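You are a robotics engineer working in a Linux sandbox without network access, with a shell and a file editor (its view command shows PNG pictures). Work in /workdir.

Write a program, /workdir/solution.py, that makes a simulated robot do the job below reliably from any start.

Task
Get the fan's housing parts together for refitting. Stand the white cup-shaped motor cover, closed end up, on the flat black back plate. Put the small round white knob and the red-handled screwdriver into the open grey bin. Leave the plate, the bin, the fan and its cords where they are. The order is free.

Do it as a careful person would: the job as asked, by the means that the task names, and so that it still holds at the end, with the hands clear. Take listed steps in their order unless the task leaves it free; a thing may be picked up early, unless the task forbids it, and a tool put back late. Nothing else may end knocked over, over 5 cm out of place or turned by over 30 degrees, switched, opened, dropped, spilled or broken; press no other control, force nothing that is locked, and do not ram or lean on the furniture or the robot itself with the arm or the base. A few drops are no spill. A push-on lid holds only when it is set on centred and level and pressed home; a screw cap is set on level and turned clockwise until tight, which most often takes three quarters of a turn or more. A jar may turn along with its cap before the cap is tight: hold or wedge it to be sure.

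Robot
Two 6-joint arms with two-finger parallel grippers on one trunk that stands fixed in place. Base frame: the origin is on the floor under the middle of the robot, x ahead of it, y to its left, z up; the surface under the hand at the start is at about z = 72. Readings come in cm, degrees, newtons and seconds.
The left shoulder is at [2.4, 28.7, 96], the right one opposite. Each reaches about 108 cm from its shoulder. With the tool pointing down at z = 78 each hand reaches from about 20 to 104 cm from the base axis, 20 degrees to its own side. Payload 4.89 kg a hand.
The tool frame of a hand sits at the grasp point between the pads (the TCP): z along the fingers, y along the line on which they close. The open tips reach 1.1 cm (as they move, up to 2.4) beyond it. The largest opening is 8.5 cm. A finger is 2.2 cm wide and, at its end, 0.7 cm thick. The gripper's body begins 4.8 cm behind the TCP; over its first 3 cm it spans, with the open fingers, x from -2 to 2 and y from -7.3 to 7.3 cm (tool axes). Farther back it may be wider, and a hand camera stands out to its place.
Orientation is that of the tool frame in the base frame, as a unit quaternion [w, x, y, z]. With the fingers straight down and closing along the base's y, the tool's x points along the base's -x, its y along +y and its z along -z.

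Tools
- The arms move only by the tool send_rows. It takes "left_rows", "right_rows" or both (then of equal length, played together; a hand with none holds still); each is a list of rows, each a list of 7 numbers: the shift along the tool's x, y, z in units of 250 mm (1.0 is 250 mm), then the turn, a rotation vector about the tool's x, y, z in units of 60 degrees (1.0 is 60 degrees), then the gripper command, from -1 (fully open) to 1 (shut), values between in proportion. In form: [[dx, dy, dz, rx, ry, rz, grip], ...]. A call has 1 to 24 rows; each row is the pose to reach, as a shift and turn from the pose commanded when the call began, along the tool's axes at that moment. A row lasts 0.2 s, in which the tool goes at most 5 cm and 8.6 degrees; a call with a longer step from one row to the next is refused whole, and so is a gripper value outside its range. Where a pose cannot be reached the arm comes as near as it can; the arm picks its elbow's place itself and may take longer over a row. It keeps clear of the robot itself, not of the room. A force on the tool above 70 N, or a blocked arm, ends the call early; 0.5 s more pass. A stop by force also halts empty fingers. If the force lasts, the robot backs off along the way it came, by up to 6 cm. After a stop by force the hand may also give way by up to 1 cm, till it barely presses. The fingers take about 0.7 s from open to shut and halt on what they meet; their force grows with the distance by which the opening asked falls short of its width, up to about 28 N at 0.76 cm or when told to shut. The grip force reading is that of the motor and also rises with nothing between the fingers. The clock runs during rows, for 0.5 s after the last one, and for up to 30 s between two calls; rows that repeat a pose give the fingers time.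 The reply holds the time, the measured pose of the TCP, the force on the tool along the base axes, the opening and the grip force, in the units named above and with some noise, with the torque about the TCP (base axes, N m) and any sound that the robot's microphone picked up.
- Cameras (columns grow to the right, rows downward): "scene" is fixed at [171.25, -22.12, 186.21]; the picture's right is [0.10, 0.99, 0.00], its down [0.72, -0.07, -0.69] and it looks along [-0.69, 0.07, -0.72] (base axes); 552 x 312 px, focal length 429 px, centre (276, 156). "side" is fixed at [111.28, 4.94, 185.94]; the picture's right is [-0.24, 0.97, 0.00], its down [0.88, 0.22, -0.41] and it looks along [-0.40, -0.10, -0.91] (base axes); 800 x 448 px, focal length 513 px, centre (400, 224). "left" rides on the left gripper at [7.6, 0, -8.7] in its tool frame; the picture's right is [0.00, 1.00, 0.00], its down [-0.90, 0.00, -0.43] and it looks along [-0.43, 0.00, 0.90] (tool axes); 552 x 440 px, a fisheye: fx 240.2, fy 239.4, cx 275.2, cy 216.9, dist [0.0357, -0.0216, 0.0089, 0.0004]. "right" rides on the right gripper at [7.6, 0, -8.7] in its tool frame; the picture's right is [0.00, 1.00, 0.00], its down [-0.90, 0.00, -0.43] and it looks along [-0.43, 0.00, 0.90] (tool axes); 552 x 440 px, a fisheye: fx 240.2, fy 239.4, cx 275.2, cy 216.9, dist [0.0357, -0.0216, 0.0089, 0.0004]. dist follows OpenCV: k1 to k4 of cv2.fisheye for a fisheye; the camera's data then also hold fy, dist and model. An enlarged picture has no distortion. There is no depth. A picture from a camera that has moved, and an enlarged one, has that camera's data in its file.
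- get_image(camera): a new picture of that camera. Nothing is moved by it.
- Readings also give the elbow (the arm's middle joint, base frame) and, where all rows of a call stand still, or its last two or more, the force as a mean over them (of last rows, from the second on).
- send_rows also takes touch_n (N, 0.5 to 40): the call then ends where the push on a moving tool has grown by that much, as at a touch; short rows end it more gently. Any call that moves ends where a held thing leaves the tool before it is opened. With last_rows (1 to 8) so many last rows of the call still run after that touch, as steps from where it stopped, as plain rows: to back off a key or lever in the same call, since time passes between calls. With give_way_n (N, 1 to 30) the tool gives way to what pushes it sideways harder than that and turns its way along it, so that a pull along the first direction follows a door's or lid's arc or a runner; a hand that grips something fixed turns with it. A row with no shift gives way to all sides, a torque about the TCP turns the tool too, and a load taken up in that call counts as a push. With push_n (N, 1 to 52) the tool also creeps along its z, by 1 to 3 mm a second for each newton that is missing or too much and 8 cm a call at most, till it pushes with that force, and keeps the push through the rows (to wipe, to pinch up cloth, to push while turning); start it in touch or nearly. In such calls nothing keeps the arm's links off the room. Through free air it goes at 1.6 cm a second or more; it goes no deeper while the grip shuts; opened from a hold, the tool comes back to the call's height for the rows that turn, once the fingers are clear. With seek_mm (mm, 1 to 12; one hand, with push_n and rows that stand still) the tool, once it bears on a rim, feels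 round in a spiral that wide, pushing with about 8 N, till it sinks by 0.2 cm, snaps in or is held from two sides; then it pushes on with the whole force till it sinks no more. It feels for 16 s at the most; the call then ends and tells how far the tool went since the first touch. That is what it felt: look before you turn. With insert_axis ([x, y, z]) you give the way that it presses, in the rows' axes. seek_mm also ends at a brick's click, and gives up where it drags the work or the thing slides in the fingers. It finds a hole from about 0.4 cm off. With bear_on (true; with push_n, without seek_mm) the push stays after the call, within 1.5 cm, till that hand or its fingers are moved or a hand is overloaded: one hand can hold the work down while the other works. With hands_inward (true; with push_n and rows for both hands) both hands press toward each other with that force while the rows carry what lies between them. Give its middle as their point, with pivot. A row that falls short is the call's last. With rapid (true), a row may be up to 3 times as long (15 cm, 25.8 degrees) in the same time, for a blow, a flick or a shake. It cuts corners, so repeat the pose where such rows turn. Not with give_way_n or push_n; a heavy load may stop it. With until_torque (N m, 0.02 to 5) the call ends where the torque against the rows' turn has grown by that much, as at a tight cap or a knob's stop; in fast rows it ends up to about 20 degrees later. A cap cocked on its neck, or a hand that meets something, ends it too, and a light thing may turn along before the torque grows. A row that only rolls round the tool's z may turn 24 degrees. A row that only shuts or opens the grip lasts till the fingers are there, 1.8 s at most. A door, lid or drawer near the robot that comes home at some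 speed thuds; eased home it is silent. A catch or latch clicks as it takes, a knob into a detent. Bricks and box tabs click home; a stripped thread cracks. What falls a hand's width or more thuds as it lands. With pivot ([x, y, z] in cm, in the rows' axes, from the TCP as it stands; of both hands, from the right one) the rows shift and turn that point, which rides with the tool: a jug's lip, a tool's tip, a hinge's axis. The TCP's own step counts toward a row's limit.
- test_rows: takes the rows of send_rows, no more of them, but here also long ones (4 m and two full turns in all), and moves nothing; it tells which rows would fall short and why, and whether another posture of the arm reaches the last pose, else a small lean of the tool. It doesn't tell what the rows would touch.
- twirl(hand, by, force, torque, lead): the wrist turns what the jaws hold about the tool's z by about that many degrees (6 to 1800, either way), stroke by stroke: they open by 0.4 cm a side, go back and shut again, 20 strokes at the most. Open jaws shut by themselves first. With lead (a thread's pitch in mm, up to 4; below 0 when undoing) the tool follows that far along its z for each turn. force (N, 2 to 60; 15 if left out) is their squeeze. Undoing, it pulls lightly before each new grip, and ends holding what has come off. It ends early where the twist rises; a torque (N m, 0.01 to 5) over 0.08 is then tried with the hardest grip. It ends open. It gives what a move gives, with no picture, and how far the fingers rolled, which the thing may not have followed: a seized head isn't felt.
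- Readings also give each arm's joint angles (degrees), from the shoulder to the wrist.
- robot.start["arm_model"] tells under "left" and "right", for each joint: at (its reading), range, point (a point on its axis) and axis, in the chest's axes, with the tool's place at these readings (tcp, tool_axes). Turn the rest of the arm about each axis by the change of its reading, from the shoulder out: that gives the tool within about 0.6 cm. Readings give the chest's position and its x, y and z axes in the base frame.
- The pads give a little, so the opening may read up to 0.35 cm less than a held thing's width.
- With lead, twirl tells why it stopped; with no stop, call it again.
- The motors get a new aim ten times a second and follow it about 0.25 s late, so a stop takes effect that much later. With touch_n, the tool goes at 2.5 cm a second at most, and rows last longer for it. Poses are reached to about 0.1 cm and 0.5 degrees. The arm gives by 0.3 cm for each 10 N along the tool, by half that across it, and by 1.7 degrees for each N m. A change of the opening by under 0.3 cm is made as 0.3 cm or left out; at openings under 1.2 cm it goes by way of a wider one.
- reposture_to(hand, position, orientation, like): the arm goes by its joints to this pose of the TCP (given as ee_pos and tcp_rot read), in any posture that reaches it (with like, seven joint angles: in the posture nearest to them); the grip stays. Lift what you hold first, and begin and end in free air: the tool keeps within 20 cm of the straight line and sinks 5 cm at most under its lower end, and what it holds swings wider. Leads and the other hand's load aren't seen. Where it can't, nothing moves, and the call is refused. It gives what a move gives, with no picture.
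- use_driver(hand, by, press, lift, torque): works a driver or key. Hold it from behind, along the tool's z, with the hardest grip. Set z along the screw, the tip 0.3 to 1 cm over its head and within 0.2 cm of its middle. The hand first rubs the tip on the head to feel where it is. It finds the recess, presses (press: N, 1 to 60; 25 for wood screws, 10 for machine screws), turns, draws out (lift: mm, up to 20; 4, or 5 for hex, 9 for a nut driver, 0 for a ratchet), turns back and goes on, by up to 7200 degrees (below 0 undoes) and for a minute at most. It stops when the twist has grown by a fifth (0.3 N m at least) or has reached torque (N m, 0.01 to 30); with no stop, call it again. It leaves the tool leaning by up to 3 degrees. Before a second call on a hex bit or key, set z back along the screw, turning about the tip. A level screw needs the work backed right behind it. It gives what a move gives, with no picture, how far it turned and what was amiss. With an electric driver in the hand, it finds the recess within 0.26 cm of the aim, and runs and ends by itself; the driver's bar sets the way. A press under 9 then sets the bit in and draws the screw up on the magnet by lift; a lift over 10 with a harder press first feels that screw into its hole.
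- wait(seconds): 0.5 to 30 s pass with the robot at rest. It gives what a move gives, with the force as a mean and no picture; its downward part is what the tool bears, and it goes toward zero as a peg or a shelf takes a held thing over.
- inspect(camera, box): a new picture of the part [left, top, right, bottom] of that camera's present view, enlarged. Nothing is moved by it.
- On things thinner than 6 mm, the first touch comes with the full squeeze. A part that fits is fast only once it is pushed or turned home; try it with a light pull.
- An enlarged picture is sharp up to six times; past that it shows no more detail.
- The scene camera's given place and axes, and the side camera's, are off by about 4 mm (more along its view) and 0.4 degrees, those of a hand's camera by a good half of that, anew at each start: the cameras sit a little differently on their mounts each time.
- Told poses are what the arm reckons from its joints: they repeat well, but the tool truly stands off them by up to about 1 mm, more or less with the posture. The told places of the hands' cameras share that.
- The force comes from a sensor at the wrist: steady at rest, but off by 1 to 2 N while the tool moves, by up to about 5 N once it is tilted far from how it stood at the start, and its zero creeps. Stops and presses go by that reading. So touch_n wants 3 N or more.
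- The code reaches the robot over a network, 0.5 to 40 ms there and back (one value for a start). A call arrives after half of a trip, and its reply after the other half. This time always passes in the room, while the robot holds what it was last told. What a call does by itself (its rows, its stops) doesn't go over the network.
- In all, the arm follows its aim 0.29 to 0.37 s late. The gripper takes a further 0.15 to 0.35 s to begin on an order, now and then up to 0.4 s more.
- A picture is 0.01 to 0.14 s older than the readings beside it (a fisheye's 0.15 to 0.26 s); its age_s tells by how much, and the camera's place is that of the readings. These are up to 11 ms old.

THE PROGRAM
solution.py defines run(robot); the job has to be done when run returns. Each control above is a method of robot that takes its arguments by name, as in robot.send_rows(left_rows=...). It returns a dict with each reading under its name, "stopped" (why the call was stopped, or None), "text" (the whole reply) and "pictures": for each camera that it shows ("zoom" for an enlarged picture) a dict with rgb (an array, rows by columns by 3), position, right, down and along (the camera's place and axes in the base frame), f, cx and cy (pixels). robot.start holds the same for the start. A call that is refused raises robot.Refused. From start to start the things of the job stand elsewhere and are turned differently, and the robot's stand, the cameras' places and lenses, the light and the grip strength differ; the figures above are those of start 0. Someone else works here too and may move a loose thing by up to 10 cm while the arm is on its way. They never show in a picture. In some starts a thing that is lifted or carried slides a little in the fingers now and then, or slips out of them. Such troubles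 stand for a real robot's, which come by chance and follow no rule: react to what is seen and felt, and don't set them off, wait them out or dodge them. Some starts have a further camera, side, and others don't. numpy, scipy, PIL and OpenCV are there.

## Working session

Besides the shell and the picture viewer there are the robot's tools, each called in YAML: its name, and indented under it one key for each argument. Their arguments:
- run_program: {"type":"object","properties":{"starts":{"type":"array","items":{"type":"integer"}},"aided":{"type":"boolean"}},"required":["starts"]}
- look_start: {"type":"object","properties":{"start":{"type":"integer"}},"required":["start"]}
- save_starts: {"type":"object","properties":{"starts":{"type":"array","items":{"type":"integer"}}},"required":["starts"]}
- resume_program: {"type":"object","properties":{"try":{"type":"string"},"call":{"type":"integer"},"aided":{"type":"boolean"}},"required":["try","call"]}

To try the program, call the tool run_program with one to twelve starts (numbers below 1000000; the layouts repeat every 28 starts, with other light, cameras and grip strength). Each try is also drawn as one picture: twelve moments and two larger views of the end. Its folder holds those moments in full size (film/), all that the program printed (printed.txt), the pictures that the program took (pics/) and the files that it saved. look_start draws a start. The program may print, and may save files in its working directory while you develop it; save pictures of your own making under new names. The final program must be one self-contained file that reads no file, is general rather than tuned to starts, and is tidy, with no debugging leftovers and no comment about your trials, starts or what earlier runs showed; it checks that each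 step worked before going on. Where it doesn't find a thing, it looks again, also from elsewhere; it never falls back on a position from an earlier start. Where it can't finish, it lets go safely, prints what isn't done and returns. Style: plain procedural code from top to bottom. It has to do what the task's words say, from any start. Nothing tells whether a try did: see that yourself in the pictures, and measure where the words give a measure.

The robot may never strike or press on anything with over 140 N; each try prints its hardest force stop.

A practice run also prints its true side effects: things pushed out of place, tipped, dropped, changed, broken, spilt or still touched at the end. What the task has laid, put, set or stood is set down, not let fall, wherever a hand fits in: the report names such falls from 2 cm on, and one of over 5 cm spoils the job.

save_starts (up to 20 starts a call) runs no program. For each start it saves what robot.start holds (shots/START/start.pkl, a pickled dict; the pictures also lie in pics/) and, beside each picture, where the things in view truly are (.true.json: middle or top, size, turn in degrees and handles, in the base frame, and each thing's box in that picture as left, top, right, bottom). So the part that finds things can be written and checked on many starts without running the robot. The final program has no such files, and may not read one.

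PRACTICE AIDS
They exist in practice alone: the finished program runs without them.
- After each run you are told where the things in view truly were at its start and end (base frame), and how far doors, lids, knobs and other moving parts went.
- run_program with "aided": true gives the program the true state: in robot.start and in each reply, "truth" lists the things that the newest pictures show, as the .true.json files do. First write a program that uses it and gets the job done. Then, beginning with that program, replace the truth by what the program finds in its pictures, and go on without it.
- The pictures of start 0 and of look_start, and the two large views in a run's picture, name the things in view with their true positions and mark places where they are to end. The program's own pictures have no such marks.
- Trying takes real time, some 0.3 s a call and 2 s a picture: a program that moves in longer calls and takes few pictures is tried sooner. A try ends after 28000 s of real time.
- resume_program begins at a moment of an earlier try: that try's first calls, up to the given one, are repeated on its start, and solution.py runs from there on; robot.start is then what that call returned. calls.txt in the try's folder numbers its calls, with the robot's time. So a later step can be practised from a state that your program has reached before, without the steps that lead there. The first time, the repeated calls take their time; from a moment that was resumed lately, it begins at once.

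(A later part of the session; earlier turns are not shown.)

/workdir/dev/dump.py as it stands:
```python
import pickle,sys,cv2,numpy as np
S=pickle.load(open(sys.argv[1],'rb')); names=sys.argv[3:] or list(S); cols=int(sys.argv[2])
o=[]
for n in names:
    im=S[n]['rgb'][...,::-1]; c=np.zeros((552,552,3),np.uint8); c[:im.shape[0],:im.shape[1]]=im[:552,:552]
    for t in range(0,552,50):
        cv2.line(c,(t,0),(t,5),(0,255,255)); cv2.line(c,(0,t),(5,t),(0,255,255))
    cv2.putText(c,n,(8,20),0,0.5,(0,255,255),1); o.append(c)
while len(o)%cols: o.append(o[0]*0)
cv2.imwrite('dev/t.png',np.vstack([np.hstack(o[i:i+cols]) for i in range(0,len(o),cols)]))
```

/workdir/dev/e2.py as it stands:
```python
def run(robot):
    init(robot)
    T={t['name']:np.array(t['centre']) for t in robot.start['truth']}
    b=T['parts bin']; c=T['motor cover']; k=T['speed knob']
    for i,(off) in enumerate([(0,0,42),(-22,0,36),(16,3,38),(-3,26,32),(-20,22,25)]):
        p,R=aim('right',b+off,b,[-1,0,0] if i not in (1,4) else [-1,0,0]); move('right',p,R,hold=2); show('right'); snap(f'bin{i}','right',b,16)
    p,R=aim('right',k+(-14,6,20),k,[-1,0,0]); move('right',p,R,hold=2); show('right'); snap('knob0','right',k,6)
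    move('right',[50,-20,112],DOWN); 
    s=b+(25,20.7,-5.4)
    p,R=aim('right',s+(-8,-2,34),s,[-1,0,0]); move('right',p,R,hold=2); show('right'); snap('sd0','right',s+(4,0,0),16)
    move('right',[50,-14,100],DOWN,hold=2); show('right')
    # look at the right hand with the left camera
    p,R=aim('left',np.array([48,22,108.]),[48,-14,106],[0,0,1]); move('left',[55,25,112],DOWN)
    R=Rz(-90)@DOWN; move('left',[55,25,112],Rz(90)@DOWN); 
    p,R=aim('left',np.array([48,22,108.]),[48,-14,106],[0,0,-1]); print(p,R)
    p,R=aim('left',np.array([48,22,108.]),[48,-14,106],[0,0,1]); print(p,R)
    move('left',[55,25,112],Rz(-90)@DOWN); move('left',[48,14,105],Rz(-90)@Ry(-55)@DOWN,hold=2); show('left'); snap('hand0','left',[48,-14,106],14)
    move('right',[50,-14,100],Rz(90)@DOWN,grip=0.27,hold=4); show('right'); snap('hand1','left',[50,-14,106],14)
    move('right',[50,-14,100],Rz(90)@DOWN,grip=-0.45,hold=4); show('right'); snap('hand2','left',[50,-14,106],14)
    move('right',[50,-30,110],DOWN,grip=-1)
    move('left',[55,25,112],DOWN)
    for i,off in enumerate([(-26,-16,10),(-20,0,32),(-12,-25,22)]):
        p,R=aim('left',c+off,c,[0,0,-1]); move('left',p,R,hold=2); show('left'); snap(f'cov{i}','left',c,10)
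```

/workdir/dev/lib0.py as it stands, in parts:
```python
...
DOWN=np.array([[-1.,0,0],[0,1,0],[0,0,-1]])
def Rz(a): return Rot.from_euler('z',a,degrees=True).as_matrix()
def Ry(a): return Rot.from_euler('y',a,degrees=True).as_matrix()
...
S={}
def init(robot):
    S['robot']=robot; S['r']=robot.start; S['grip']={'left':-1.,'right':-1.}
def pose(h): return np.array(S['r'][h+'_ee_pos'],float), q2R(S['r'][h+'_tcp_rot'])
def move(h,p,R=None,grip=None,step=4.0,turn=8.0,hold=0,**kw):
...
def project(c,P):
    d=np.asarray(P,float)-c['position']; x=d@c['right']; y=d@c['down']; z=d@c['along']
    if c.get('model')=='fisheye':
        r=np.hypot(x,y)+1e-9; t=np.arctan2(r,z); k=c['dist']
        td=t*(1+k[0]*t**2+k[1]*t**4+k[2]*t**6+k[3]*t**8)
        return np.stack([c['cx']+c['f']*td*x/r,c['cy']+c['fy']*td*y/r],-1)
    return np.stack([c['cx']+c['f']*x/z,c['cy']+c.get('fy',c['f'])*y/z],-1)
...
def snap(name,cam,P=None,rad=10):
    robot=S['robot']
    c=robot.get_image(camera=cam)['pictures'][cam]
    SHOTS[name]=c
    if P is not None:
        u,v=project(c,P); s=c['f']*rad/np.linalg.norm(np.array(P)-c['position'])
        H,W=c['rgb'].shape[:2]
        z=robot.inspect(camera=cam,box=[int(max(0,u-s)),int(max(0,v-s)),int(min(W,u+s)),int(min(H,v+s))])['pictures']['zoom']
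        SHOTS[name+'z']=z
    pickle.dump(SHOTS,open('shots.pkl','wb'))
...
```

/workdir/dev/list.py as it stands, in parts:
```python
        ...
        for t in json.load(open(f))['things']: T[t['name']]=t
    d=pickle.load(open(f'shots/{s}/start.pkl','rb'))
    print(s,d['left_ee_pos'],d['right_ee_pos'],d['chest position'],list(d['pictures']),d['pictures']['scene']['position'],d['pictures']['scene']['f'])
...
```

View /workdir/dev/t.png

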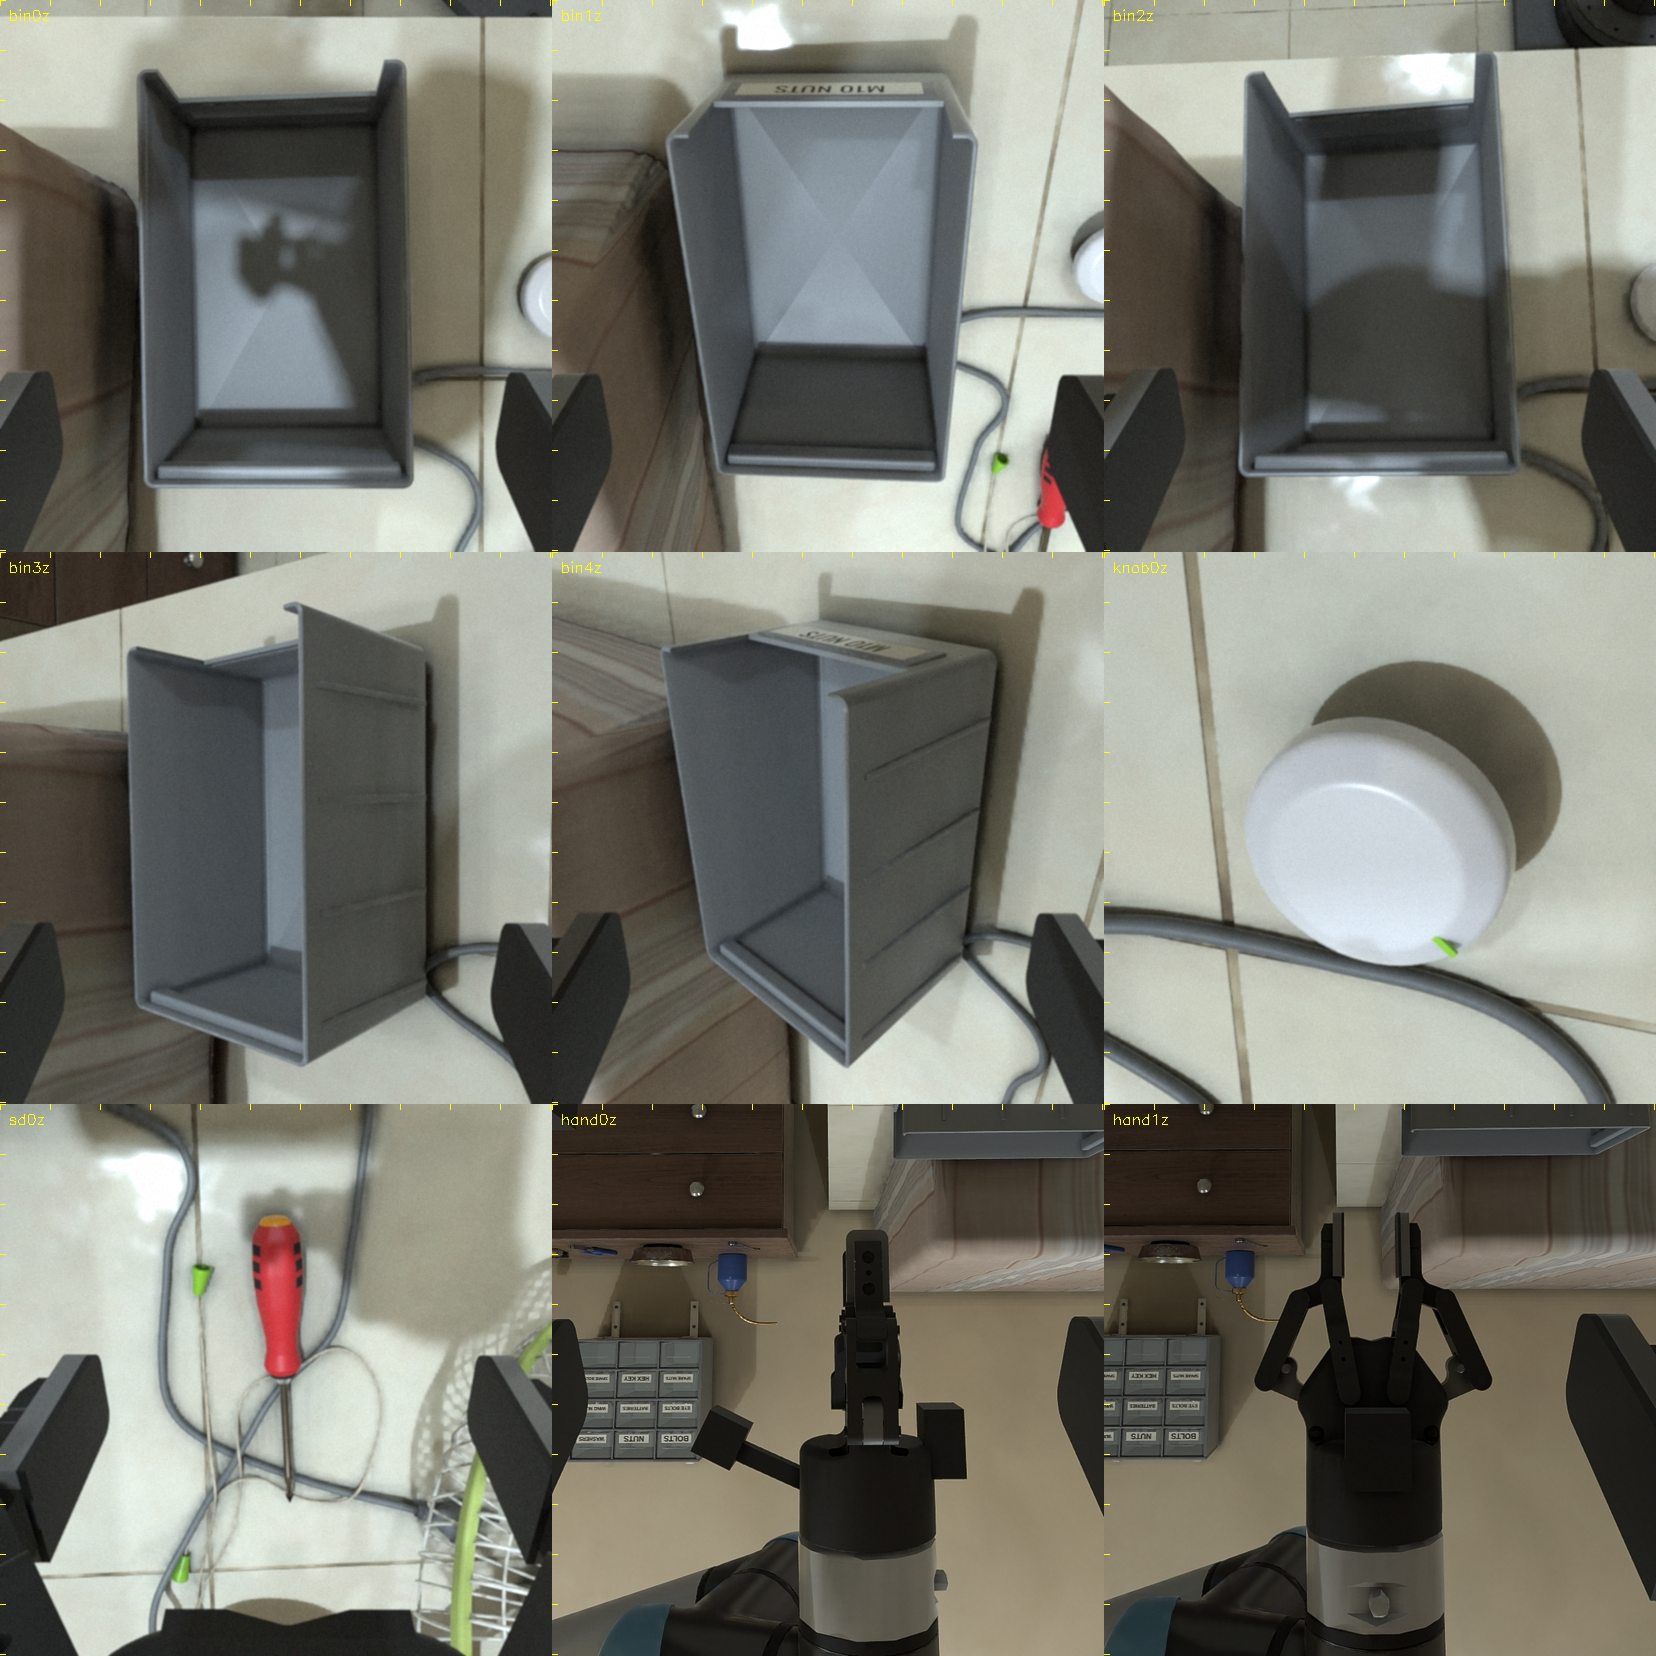

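```bash
cd /workdir; cat > dev/meas.py <<'E'
import pickle,sys,numpy as np
sys.path.insert(0,'dev'); from lib0 import *
np.set_printoptions(precision=2,suppress=True)
SH=pickle.load(open('runs/004_start0/shots.pkl','rb'))
def ray(n,u,v):
    c=SH[n]; d=c['along']+c['right']*(u-c['cx'])/c['f']+c['down']*(v-c['cy'])/c['f']; return c['position'],d/np.linalg.norm(d)
def tri(*obs):
    A=np.zeros((3,3)); b=np.zeros(3)
    for o in obs:
        p,d=ray(*o); M=np.eye(3)-np.outer(d,d); A+=M; b+=M@p
    X=np.linalg.solve(A,b); return X,[round(float(np.linalg.norm(project(SH[o[0]],X)-o[1:])),1) for o in obs]
def onz(n,u,v,z,ax=2):
    p,d=ray(n,u,v); return p+d*(z-p[ax])/d[ax]
if __name__=='__main__':
    B=np.array([67.4,-45.1,0])
    def P(t,*o): X,e=tri(*o); print(t,X-B,e)
    P('rim near -y',('bin0z',141,72),('bin1z',117,138),('bin2z',144,75),('bin3z',131,98),('bin4z',112,98))
    P('rim near +y',('bin0z',403,62),('bin1z',423,137),('bin2z',390,56),('bin3z',300,53),('bin4z',295,150))
    P('rim far -y',('bin0z',147,486),('bin1z',168,474),('bin2z',137,473),('bin3z',137,453),('bin4z',157,404))
    P('rim far +y',('bin0z',411,485),('bin1z',391,478),('bin2z',414,474),('bin3z',305,511),('bin4z',296,513))
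    P('floor near -y',('bin0z',191,126),('bin2z',203,151),('bin3z',262,127),('bin4z',266,100))
    P('floor far -y',('bin0z',197,426),('bin1z',205,345),('bin2z',204,443),('bin3z',268,400),('bin4z',277,330))
    P('floor near +y',('bin0z',377,122),('bin2z',378,141))
    P('floor far +y',('bin0z',380,425),('bin1z',373,347))
    P('lip -y',('bin0z',177,99),('bin1z',163,103),('bin2z',186,116),('bin3z',205,111),('bin4z',200,84))
    P('lip +y',('bin0z',380,95),('bin1z',391,103),('bin2z',371,104))
    P('ledge -y',('bin0z',160,467),('bin1z',177,453),('bin2z',153,457),('bin3z',155,437),('bin4z',172,391))
    for t,u,v in (('tip',315,127),('camA',165,301),('camB',200,320),('camC',180,365),('camD',139,347),('boxA',365,299),('boxB',414,374),('bodyL',248,400),('bodyR',384,400),('bodytop',315,332),('white',315,450),('nub',396,476)):
        print(t,onz('hand0z',u,v,-14,1)-[50,-14,100.17])
    for t,u,v in (('tipL',240,109),('tipR',292,109),('folL',188,190),('folR',346,190),('drvL',151,278),('drvR',388,278)):
        print(t,onz('hand1z',u,v,-14,1)-[50,-14,100])
    for t,u,v in (('butt',275,112),('neck',283,274),('L',252,150),('R',305,150)): print(t,onz('sd0z',u,v,73.5)-[97.5,-24.4,0])
    print('tip',onz('sd0z',290,397,73)-[97.5,-24.4,0])
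    for t,u,v in (('toggle',202,172),('cordR',345,172),('cordL',165,172),('cord',325,230)): print(t,onz('sd0z',u,v,72.4)-[97.5,-24.4,0])
    print('edge',onz('bin0z',200,16,72)-B)
E
python3 dev/meas.py; python3 dev/dump.py runs/004_start0/shots.pkl 3 cov0z cov1z cov2z
```

```text
rim near -y [-11.32  -7.52  84.31] [0.7, 2.5, 2.5, 2.3, 1.6]
rim near +y [-11.6    6.79  85.22] [0.3, 0.3, 1.1, 1.1, 1.8]
rim far -y [11.49 -7.14 84.43] [1.9, 1.2, 3.1, 0.6, 0.9]
rim far +y [11.16  7.23 85.17] [2.3, 2.0, 1.7, 1.9, 2.6]
floor near -y [-10.36  -5.63  74.05] [8.4, 5.7, 6.0, 15.3]
floor far -y [10.76 -5.96 72.05] [4.6, 3.7, 3.8, 6.5, 0.7]
floor near +y [-10.89   7.12  74.53] [1.9, 1.8]
floor far +y [11.18  7.81 71.29] [0.9, 0.9]
lip -y [-11.27  -6.26  78.81] [2.3, 0.9, 1.6, 1.0, 1.3]
lip +y [-11.44   6.3   79.47] [2.3, 2.7, 0.7]
ledge -y [10.73 -6.64 83.29] [2.5, 1.5, 1.3, 1.7, 1.0]
tip [ 0.29 -0.   -1.38]
camA [-8.43 -0.    8.67]
camB [-6.4  -0.    9.72]
camC [-7.49 -0.   12.16]
camD [-9.84 -0.   11.19]
boxA [ 3.05 -0.    8.57]
boxB [ 5.71 -0.   12.64]
bodyL [-3.63 -0.   14.02]
bodyR [ 3.98 -0.   14.02]
bodytop [ 0.16 -0.   10.38]
white [ 0.09 -0.   16.62]
nub [ 4.53  0.   17.95]
tipL [-1.56 -0.   -2.11]
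tipR [ 1.56 -0.   -2.11]
folL [-4.63 -0.    2.7 ]
folR [ 4.65 -0.    2.71]
drvL [-6.71 -0.    7.71]
drvR [ 6.91 -0.    7.71]
butt [-10.9   -0.31  73.5 ]
neck [ 0.28  0.2  73.5 ]
L [-8.44 -1.8  73.5 ]
R [-8.41  1.64 73.5 ]
tip [10.41  0.75 73.  ]
toggle [-6.75 -5.17 72.4 ]
cordR [-6.62  4.48 72.4 ]
cordL [-6.78 -7.62 72.4 ]
cord [-2.46  3.19 72.4 ]
edge [-19.28  -5.76  72.  ]
```

View /workdir/dev/t.png

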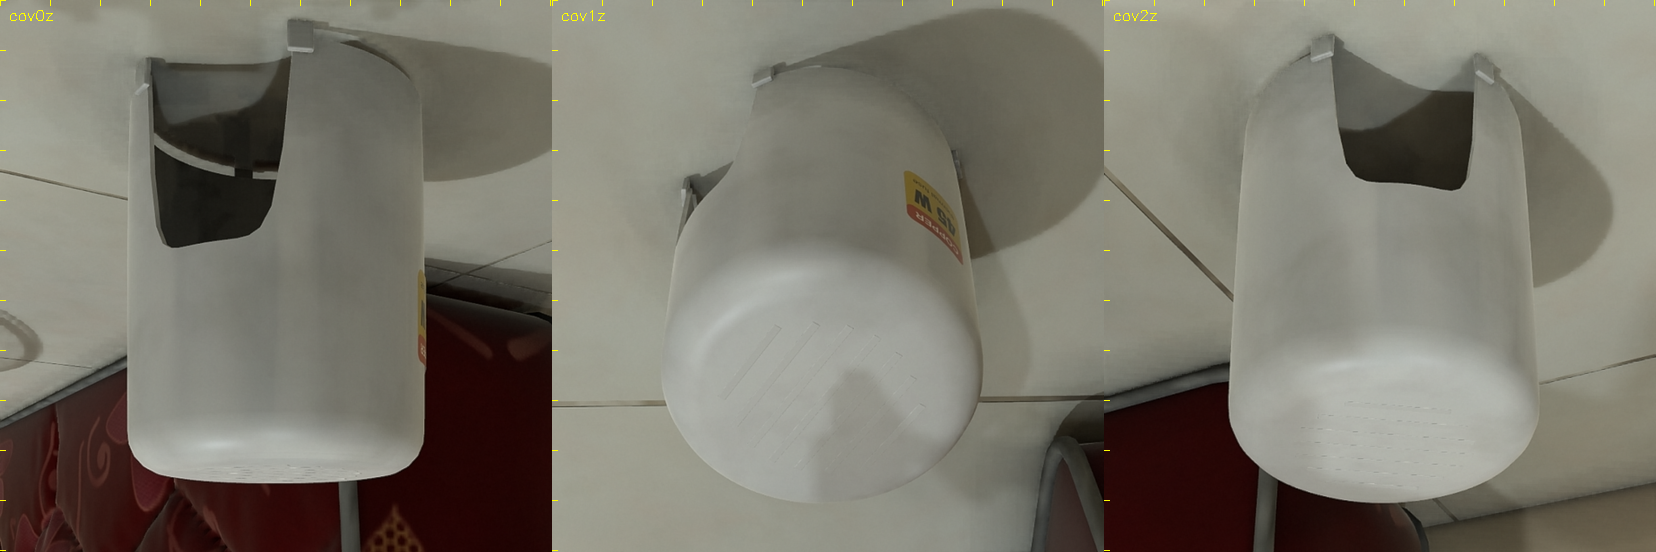

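```bash
cd /workdir; cat > dev/meas2.py <<'E'
from meas import *
from scipy.optimize import least_squares
C=np.array([63.3,28.6,0])
def P(t,*o):
    X,e=tri(*o); X=X-C; print(t,X,e,'r',np.hypot(*X[:2]).round(2),'ang',np.degrees(np.arctan2(X[1],X[0])).round(1))
P('tabR',('cov0z',300,50),('cov1z',210,78),('cov2z',381,77))
P('tabL',('cov0z',140,90),('cov1z',133,192),('cov2z',219,55))
P('notch topL',('cov0z',168,247),('cov2z',252,179))
P('notch topR',('cov0z',260,231),('cov2z',356,189))
# silhouette
sil={'cov0z':[(130,120),(128,200),(128,300),(128,400),(129,445),(140,468),(170,478),(280,482),(390,474),(415,462),(424,430),(425,300),(424,200),(421,110)],
 'cov1z':[(125,250),(114,320),(110,390),(130,445),(190,488),(270,502),(350,484),(410,440),(430,370),(420,270),(405,170)],
 'cov2z':[(140,130),(133,230),(128,330),(125,400),(140,445),(200,487),(280,502),(360,487),(420,445),(435,400),(429,280),(419,150)]}
def sd(x,n,u,v):
    cx,cy,r0,r1,H,f=x; p,d=ray(n,u,v); t=np.linspace(10,60,5000); X=p+t[:,None]*d
    r=np.hypot(X[:,0]-cx,X[:,1]-cy); z=X[:,2]-72; R=r0+(r1-r0)*z/H
    a=r-(R-f); b=z-(H-f); s=np.hypot(np.maximum(a,0),np.maximum(b,0))+np.minimum(np.maximum(a,b),0)-f
    return np.maximum(s,-z).min()
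r=least_squares(lambda x:[sd(x,n,*p) for n in sil for p in sil[n]],[63.3,28.6,5.5,5,14.5,1.3]); print(r.x,np.abs(r.fun).max())
for t,n,u,v in (('mat corner','cov2z',125,372),('mat','cov2z',0,405),('matc2','cov1z',505,440)): print(t,onz(n,u,v,72)-[67.4,-45.1,0])
E
cd dev; sed -i "s#'runs/004#'/workdir/runs/004#" meas.py; python3 meas2.py
```

```text
tabR [-5.65 -2.66 73.3 ] [0.9, 0.4, 1.1] r 6.25 ang -154.8
tabL [-0.53 -6.24 73.32] [2.0, 1.5, 0.5] r 6.26 ang -94.9
notch topL [-1.66 -5.43 79.63] [1.4, 1.4] r 5.68 ang -107.0
notch topR [-4.63 -3.56 79.67] [0.7, 0.7] r 5.84 ang -142.4
[63.1  28.31  5.91  5.19 14.7   1.08] 0.21017573831403924
mat corner [11.78 86.21 72.  ]
mat [20.8  86.06 72.  ]
matc2 [10.58 85.43 72.  ]
```

```bash
cd /workdir; cat > dev/ortho.py <<'E'
import pickle,sys,json,glob,numpy as np,cv2
sys.path.insert(0,'/workdir/dev'); from lib0 import *
def tr(s):
    T={}
    for f in glob.glob(f'/workdir/shots/{s}/pics/*.true.json'):
        for t in json.load(open(f))['things']: T[t['name']]=t
    return T
def ortho(c,z,x0,x1,y0,y1,res):
    X,Y=np.meshgrid(np.arange(x0,x1,res),np.arange(y0,y1,res),indexing='ij')
    uv=project(c,np.stack([X,Y,X*0+z],-1)).astype(np.float32)
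    return cv2.remap(c['rgb'],uv[...,0],uv[...,1],cv2.INTER_LINEAR)
if __name__=='__main__':
    rows=[]
    for z in (72,84,90,96):
        acc=[]
        for s in range(28):
            d=pickle.load(open(f'shots/{s}/start.pkl','rb')); b=tr(s)['parts bin']['centre']
            for cam in ('scene','side'):
                im=ortho(d['pictures'][cam],z,b[0]-30,b[0]+60,b[1]-40,b[1]+120,0.2).astype(np.float32)
                m=im.sum(2)>0; im/=im[m].mean()/110; im[~m]=np.nan; acc.append(im.astype(np.float16))
        a=np.stack(acc); o=np.zeros(a.shape[1:],np.float32)
        for i in range(0,a.shape[1],50): o[i:i+50]=np.nanmean(a[:,i:i+50].astype(np.float32),0)
        o=np.nan_to_num(o).clip(0,255).astype(np.uint8)[...,::-1].copy()
        for y in range(-40,120,10): cv2.putText(o,str(y),(int((y+40)/.2),10),0,.35,(0,255,255)); cv2.line(o,(int((y+40)/.2),0),(int((y+40)/.2),20),(0,255,255))
        for x in range(-30,60,10): cv2.putText(o,str(x),(0,int((x+30)/.2)),0,.35,(0,255,255)); cv2.line(o,(0,int((x+30)/.2)),(20,int((x+30)/.2)),(0,255,255))
        cv2.putText(o,f'z={z}',(30,40),0,.6,(0,255,255)); rows.append(o)
    cv2.imwrite('dev/t.png',np.vstack([np.hstack(rows[:2]),np.hstack(rows[2:])]))
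E
python3 dev/ortho.py 2>/dev/null
```

```text
(no output)
```

View /workdir/dev/t.png

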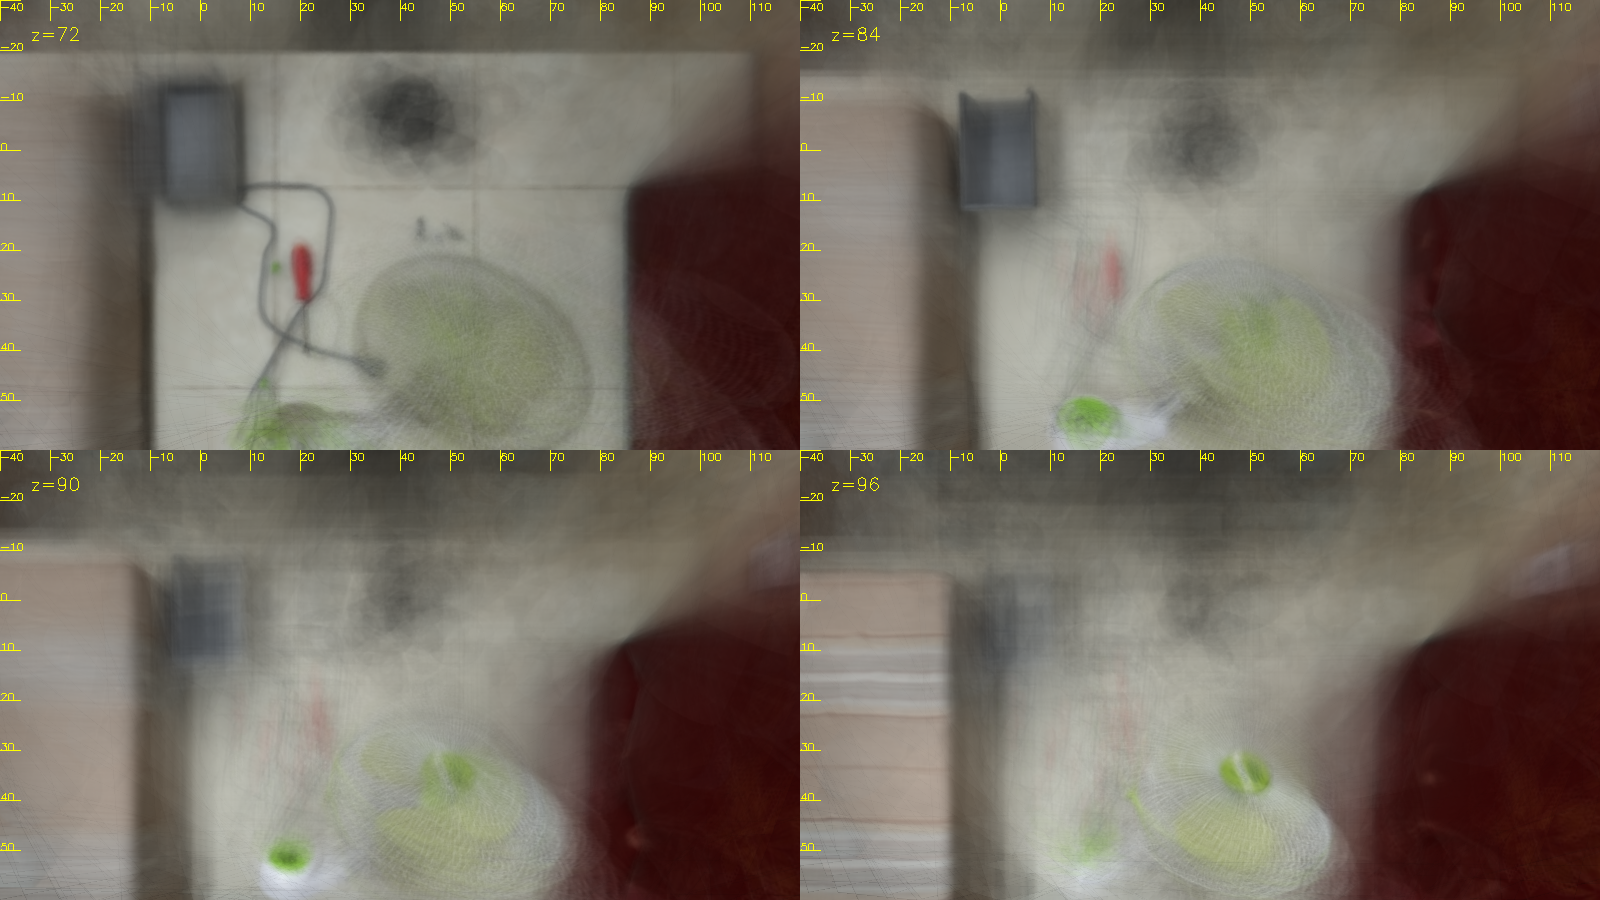

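```bash
cd /workdir; cat >> dev/lib0.py <<'E'
def frame(az,tilt,cam_out=True):
    """tool leaning by tilt toward azimuth az (its back end is there); camera on that side if cam_out"""
    R=Rz(az+180)@Ry(-tilt)@DOWN
    return R if cam_out else R@Rz(180)
def move2(tg,step=4.0,turn=8.0,hold=0,**kw):
    robot=S['robot']
    while True:
        D={}
        for h,(p,R) in tg.items():
            p0,R0=pose(h); D[h]=(R0.T@(np.array(p,float)-p0),Rot.from_matrix(R0.T@R).as_rotvec(degrees=True))
        n=max([1]+[math.ceil(max(np.linalg.norm(d)/step,np.linalg.norm(rv)/turn)) for d,rv in D.values()])
        a={}
        for h,(d,rv) in D.items():
            rows=[[*(d*k/n/25),*(rv*k/n/60),S['grip'][h]] for k in range(1,min(n,24)+1)]
            rows+= [rows[-1]]*min(hold,24-len(rows)); a[h+'_rows']=np.array(rows).tolist()
        S['r']=robot.send_rows(**a,**kw)
        if n<=24 or S['r']['stopped']: break
    return S['r']
def shift(D,Rs,step=1.0,hold=0,**kw):
    n=max([1]+[math.ceil(np.linalg.norm(d)/step) for d in D.values()]); a={}
    for h,d in D.items():
        d=Rs[h].T@np.array(d,float)
        rows=[[*(d*k/n/25),0,0,0,S['grip'][h]] for k in range(1,n+1)]; rows+=[rows[-1]]*hold
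        a[h+'_rows']=np.array(rows).tolist()
    S['r']=S['robot'].send_rows(**a,**kw); return S['r']
def both(tag):
    r=S['r']; print(tag,r['time'],'L',r['left_ee_pos'],r['left_contact_force'],r['left_torque'],r['left_gripper_width'],'R',r['right_ee_pos'],r['right_contact_force'],r['right_torque'],r['right_gripper_width'],r['stopped'])
def look(name,cam='scene'):
    r=S['robot'].get_image(camera=cam)
    for t in r.get('truth',[]):
        if t['name']==name: print('   truth',t['centre'],t.get('yaw'),t.get('tilt')); return t
E
cat > dev/e3.py <<'E'
def run(robot):
    init(robot)
    T={t['name']:t for t in robot.start['truth']}
    c=np.array(T['motor cover']['centre']); pl=np.array(T['back plate']['centre']); a=np.radians(T['back plate']['yaw']-90)
    goal=pl+6.1*np.array([np.cos(a),np.sin(a),0])
    Z=np.array([0,0,1.]); c[2]=83.5; goal[2]=83.5
    az=80; u=np.array([np.cos(np.radians(az)),np.sin(np.radians(az)),0])
    RL=frame(az,-12); 
    move('left',c+u*5.5+Z*14,RL); move('left',c+u*5.5,RL,step=2); both('drag start'); look('motor cover','left')
    for i in range(2):
        shift({'left':-u*3},{'left':RL},step=0.7); both('drag'); look('motor cover','left')
    c=np.array(look('motor cover')['centre']); c[2]=83.5
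    shift({'left':u*2},{'left':RL})
    Rs={'left':frame(az,15),'right':frame(az+180,40)}
    move2({'left':(c+u*6+Z*1,Rs['left']),'right':(c-u*8+Z*14,Rs['right'])}); both('hover')
    move2({'left':(c+u*5.5,Rs['left']),'right':(c-u*6.1,Rs['right'])},step=2,hold=3); both('down'); print(S['r']['text'])
    for i in range(12):
        shift({'left':-u*0.3,'right':u*0.3},Rs,hold=2); both('close')
        f=(np.array(S['r']['left_contact_force'])-S['r']['right_contact_force'])@u/2
        if abs(f)>8: break
    look('motor cover','left'); look('motor cover','right')
    shift({'left':Z*2.5,'right':Z*2.5},Rs,step=0.5,hold=3); both('lift'); look('motor cover')
    d=goal-c
    for i in range(3):
        shift({'left':d/3,'right':d/3},Rs,step=1,hold=2); both('carry'); look('motor cover')
    look('motor cover','left'); look('motor cover','right')
    for i in range(7):
        shift({'left':-Z*.3,'right':-Z*.3},Rs,hold=2); both('lower')
    look('motor cover')
    shift({'left':u*2,'right':-u*2},Rs,step=0.3); both('open'); look('motor cover')
    shift({'left':u*2+Z*12,'right':-u*2+Z*12},Rs,step=3); look('motor cover'); print(goal)
E
cat dev/lib0.py dev/e3.py > solution.py
```

```text
(no output)
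```

run_program:
  starts: [0]
  aided: true

```text
start 0: the program ran to its end; ended at 57 s after 47 calls; force stops 3, the hardest at 78 N; side effects: none; picture: runs/005_start0/film.png
truly, at the start (base frame, cm): motor cover middle [63.3, 28.6, 79.3], turned -35.0 degrees; back plate middle [65.6, 1.2, 72.4], turned 150.0 degrees; speed knob middle [68.9, -24.8, 73.7], turned -43.0 degrees; parts bin middle [67.4, -45.1, 78.7], turned -89.0 degrees; cross-head screwdriver middle [97.5, -24.4, 73.3], turned 93.0 degrees
truly, at the end (base frame, cm): motor cover middle [66.3, 37.0, 79.3], turned -39.0 degrees; back plate middle [65.6, 1.2, 72.4], turned 150.0 degrees; speed knob middle [68.9, -24.8, 73.7], turned -43.0 degrees; parts bin middle [67.4, -45.1, 78.7], turned -89.0 degrees; cross-head screwdriver middle [97.5, -24.4, 73.3], turned 93.0 degrees; plate screw middle [83.5, 5.9, 72.2], turned -32.0 degrees; plate screw middle [84.9, 7.6, 72.2], turned 18.0 degrees; plate screw middle [84.5, 6.4, 72.2], turned 67.0 degrees; plate screw middle [84.0, 4.7, 72.2], turned 88.0 degrees; plate screw middle [84.5, 5.5, 72.2], turned 75.0 degrees; pivot nut middle [85.0, 2.1, 72.3], turned -70.0 degrees; pivot bolt middle [83.3, -1.1, 72.5], turned -93.0 degrees; front guard middle [104.3, 2.9, 93.0], turned 18.0 degrees; fan rotor middle [106.5, 2.8, 89.9], turned to 0.0 degrees (shut 0.0, open 360.0)
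truly, parts that move: fan rotor turns from 0 (shut) to 360 (open) degrees: 0 at the start, 0 to 0 on the way, 0 at the end
close 30.5 L [68.09, 35.45, 87.66] [0.0, -0.2, 3.8] [-0.12, -0.19, -0.06] 8.57 R [65.88, 26.6, 88.05] [1.0, 0.4, 0.4] [-0.11, 0.14, -0.01] 8.52 None
close 31.8 L [68.02, 35.18, 87.65] [-0.1, -0.7, 4.0] [-0.04, -0.2, -0.05] 8.52 R [66.01, 26.86, 87.98] [1.0, 0.1, 0.2] [-0.05, 0.12, 0.0] 8.52 None
   truth [68.6, 36.4, 80.5] -36.0 16
   truth [68.6, 36.4, 80.5] -36.0 16
lift 34.2 L [67.74, 35.22, 89.99] [-0.1, -0.4, -0.7] [0.01, -0.03, -0.02] 8.52 R [66.04, 26.97, 90.49] [0.9, 0.4, 0.3] [-0.08, 0.14, -0.03] 8.52 None
   truth [66.3, 37.0, 79.3] -39.0 0
carry 37.4 L [68.34, 26.16, 89.92] [-0.2, 0.4, -0.2] [-0.09, -0.03, -0.01] 8.52 R [66.04, 17.95, 90.86] [1.2, 0.7, -0.3] [-0.07, 0.17, -0.01] 8.52 None
   truth [66.3, 37.0, 79.3] -39.0 0
carry 40.5 L [68.83, 17.24, 89.93] [-0.2, 0.4, -0.3] [-0.09, -0.03, 0.01] 8.52 R [65.94, 8.93, 91.09] [1.1, 0.7, -0.2] [-0.07, 0.16, -0.01] 8.52 None
   truth [66.3, 37.0, 79.3] -39.0 0
carry 43.7 L [69.32, 8.22, 89.86] [-0.4, 0.4, -0.2] [-0.11, -0.05, 0.03] 8.52 R [65.87, -0.08, 91.42] [1.1, 1.2, 0.0] [-0.15, 0.17, -0.02] 8.52 None
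   truth [66.3, 37.0, 79.3] -39.0 0
   truth [66.3, 37.0, 79.3] -39.0 0
   truth [66.3, 37.0, 79.3] -39.0 0
lower 45.1 L [69.34, 8.21, 89.55] [0.0, 0.6, 0.4] [-0.09, 0.0, 0.01] 8.52 R [65.87, -0.07, 91.13] [1.1, 1.4, -0.2] [-0.16, 0.16, 0.0] 8.52 None
lower 46.4 L [69.44, 8.2, 89.26] [-0.7, 0.3, 0.4] [-0.07, -0.11, 0.02] 8.52 R [65.86, -0.07, 90.82] [1.1, 0.9, -0.3] [-0.09, 0.13, 0.01] 8.52 None
lower 47.8 L [69.44, 8.2, 88.97] [0.0, 0.1, 0.3] [-0.03, -0.01, 0.0] 8.52 R [65.85, -0.06, 90.5] [1.4, 0.4, 0.0] [-0.05, 0.16, 0.03] 8.52 None
lower 49.1 L [69.46, 8.2, 88.64] [0.0, -0.1, 0.2] [0.0, -0.01, 0.01] 8.52 R [65.87, -0.06, 90.2] [1.3, 0.5, 0.4] [-0.11, 0.17, 0.03] 8.52 None
lower 50.4 L [69.44, 8.21, 88.35] [-0.1, -0.1, 0.2] [-0.01, -0.03, 0.01] 8.52 R [65.87, -0.07, 90.01] [1.0, -0.1, 0.4] [-0.03, 0.13, 0.01] 8.52 None
lower 51.8 L [69.54, 8.2, 88.06] [-0.2, -0.3, 0.1] [0.03, -0.02, 0.02] 8.52 R [65.84, -0.06, 89.64] [1.2, 0.8, 0.2] [-0.13, 0.15, 0.01] 8.52 None
lower 53.1 L [69.54, 8.22, 87.73] [-0.5, 0.1, 0.6] [-0.01, -0.04, 0.05] 8.52 R [65.84, -0.08, 89.33] [1.2, 0.8, 0.3] [-0.13, 0.15, 0.02] 8.52 None
   truth [66.3, 37.0, 79.3] -39.0 0
open 55.2 L [69.85, 10.24, 87.74] [-0.2, -0.7, 0.0] [0.1, -0.04, 0.01] 8.52 R [65.37, -2.08, 89.43] [1.4, 1.0, -0.2] [-0.11, 0.18, 0.01] 8.52 None
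   truth [66.3, 37.0, 79.3] -39.0 0
   truth [66.3, 37.0, 79.3] -39.0 0
[68.65        6.48275496 83.5       ]
```

```bash
cd /workdir; head -c 4200 runs/005_start0/printed.txt | cut -c1-330
```

```text
drag start 5.5 L [65.11, 33.9, 86.94] [3.1, 3.6, 68.4] [-0.91, -2.16, 0.11] 8.6 R [50.5, -38.27, 110.62] [0.3, 0.2, 0.1] [-0.03, 0.05, 0.0] 8.52 None
   truth [66.6, 35.4, 79.3] -33.0 0
drag 6.7 L [65.28, 33.28, 86.92] [1.6, 1.5, 5.0] [-0.08, -0.16, 0.05] 8.69 R [50.63, -38.19, 110.59] [0.3, 0.5, 0.4] [-0.07, 0.04, 0.02] 8.52 stopped in row 4 (left hand): the force on the tool passed its limit at 72 N (the readings are from after the stop); the commanded pose is now the measured one
   truth [67.0, 35.1, 79.5] -34.0 4
drag 8.5 L [64.98, 30.4, 87.28] [2.4, 1.7, 9.0] [-0.08, -0.33, 0.01] 8.57 R [50.63, -38.21, 110.57] [-0.2, 0.0, 0.2] [-0.01, -0.03, 0.0] 8.52 None
   truth [67.1, 33.5, 80.5] -33.0 14
   truth [67.1, 33.5, 80.5] -33.0 14
hover 13.4 L [68.19, 38.26, 87.79] [0.6, -0.7, 8.3] [-0.2, -0.2, -0.1] 8.64 R [62.99, 14.17, 99.82] [1.0, 1.5, -0.7] [-0.15, 0.11, -0.03] 8.52 stopped in row 16 (left hand): the force on the tool passed its limit at 73 N (the readings are from after the stop); the commanded pose is now the measured one
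down 15.9 L [68.54, 38.81, 87.77] [-1.7, -0.9, 7.5] [0.04, -0.21, 0.05] 8.69 R [65.17, 23.48, 88.25] [0.1, -0.6, 0.9] [-0.04, 0.1, -0.03] 8.52 stopped in row 10 (left hand): the force on the tool passed its limit at 78 N (the readings are from after the stop); the commanded pose is now the measured one
time: 15.9
left_ee_pos: [68.54, 38.81, 87.77]
left_tcp_rot: [0.117, 0.764, 0.632, -0.058]
left_contact_force: [-1.7, -0.9, 7.5]
left_torque: [0.04, -0.21, 0.05]
left_gripper_width: 8.69
left_gripper_force: 1.9
left_joint angles: [-15.4, 25.4, 0.0, 101.0, 125.7, 75.0, -116.2]
left_elbow: [23.79, 46.2, 134.38]
right_ee_pos: [65.17, 23.48, 88.25]
right_tcp_rot: [0.249, -0.581, 0.746, 0.212]
right_contact_force: [0.1, -0.6, 0.9]
right_torque: [-0.04, 0.1, -0.03]
right_gripper_width: 8.52
right_gripper_force: 0.1
right_joint angles: [32.0, 50.1, 0.0, 71.9, 150.4, 63.5, -37.0]
right_elbow: [33.3, -24.1, 123.2]
left joints allow a turn about the tool's z of: [60.0, -290.0]
right joints allow a turn about the tool's z of: [210.0, -130.0]
chest position: [-0.07, -0.04, 96.01]
chest axes: [[1.0, 0.0, 0.001], [0.0, 1.0, 0.0007], [-0.001, -0.0007, 1.0]]
stops so far: 3, the hardest at 78 N
stopped in row 10 (left hand): the force on the tool passed its limit at 78 N (the readings are from after the stop); the commanded pose is now the measured one
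close 17.2 L [68.59, 38.49, 87.8] [0.0, 0.1, 6.0] [-0.05, -0.28, -0.02] 8.69 R [65.19, 23.68, 88.16] [0.6, 0.1, -0.1] [-0.03, 0.08, -0.04] 8.52 None
close 18.6 L [68.53, 38.22, 87.76] [-0.2, 0.1, 5.4] [-0.04, -0.29, 0.02] 8.69 R [65.23, 23.97, 88.17] [0.8, -0.2, -0.5] [0.04, 0.1, -0.01] 8.52 None
close 19.9 L [68.5, 37.89, 87.77] [0.1, 0.0, 5.4] [-0.05, -0.23, 0.01] 8.69 R [65.34, 24.28, 88.13] [0.5, 0.2, 0.1] [-0.05, 0.07, -0.04] 8.52 None
close 21.2 L [68.47, 37.57, 87.75] [-0.1, -0.1, 4.9] [-0.07, -0.22, 0.0] 8.69 R [65.45, 24.57, 88.14] [0.6, -0.2, -0.3] [0.01, 0.06, -0.04] 8.52 None
close 22.5 L [68.4, 37.32, 87.73] [0.1, -0.2, 5.5] [-0.04, -0.21, -0.01] 8.69 R [65.45, 24.86, 88.14] [0.8, 0.3, -0.2] [-0.04, 0.09, -0.01] 8.52 None
close 23.9 L [68.33, 36.97, 87.72] [-0.1, 0.2, 4.6] [-0.13, -0.22, -0.01] 8.69 R [65.59, 25.16, 88.05] [1.1, 0.5, 0.1] [-0.09, 0.14, 0.01] 8.52 None
close 25.2 L [68.31, 36.73, 87.68] [-0.5, -0.1, 5.0] [-0.08, -0.21, 0.01] 8.69 R [65.62, 25.44, 88.05] [1.0, 0.5, -0.2] [-0.06, 0.12, -0.01] 8.52 None
close 26.5 L [68.23, 36.43, 87.7] [-0.2, 0.2, 3.4] [-0.13, -0.15, -0.02] 8.64 R [65.73, 25.71, 88.06] [0.9, 0.1, -0.1] [-0.02, 0.12, 0.0] 8.52 None
close 27.8 L [68.2, 36.07, 87.67] [-0.2, 0.1, 3.4] [-0.11, -0.18, 0.0] 8.64 R [65.73, 26.02, 88.07] [1.0, 0.3, 0.1] [-0.06, 0.13, -0.01] 8.52 None
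close 29.2 L [68.17, 35.82, 87.69] [-0.4, -0.2, 4.3] [-0.12, -0.29, 0.01] 8.6 R [65.89, 26.3, 88.08] [0.4, 0.1, -0.1] [-0.02, 0.06, -0.05] 8.52 None
close 30.5 L [68.09, 35.45, 87.66] [0.0, -0.2, 3.8] [-0.12, -0.19, -0.06] 8.57 R [65.88, 26.6, 88.05] [1.0, 0.4, 0.4] [-0.11, 0.14, -0.01] 8.52 None
close 31.8 L [68.02, 35.18, 87.65] [-0.1, -0.7, 4.0] [-0.04, -0.2, -0.05] 8.52 R [66.01, 26.86, 87.98] [1.0, 0.1, 0.2] [-0.05, 0.12, 0.0] 8.52 None
   truth 
```

```bash
cd /workdir; python3 - <<'E'
s=open('dev/e3.py').read()
s=s.replace("""    move('left',c+u*5.5+Z*14,RL); move('left',c+u*5.5,RL,step=2); both('drag start')""","""    for dz in (18,15,12,9,7,7):
        move('left',c+u*5.5+Z*dz,RL); c=np.array(look('motor cover','left')['centre']); c[2]=83.5
    move('left',c+u*5.5,RL,step=2,touch_n=5); both('drag start')""")
s=s.replace("step=2,hold=3); both('down'); print(S['r']['text'])","step=2,touch_n=5); both('down')")
s=s.replace("    goal=pl+","    goal=pl+")
open('dev/e3.py','w').write(s)
E
cat dev/lib0.py dev/e3.py > solution.py
```

```text
(no output)
```

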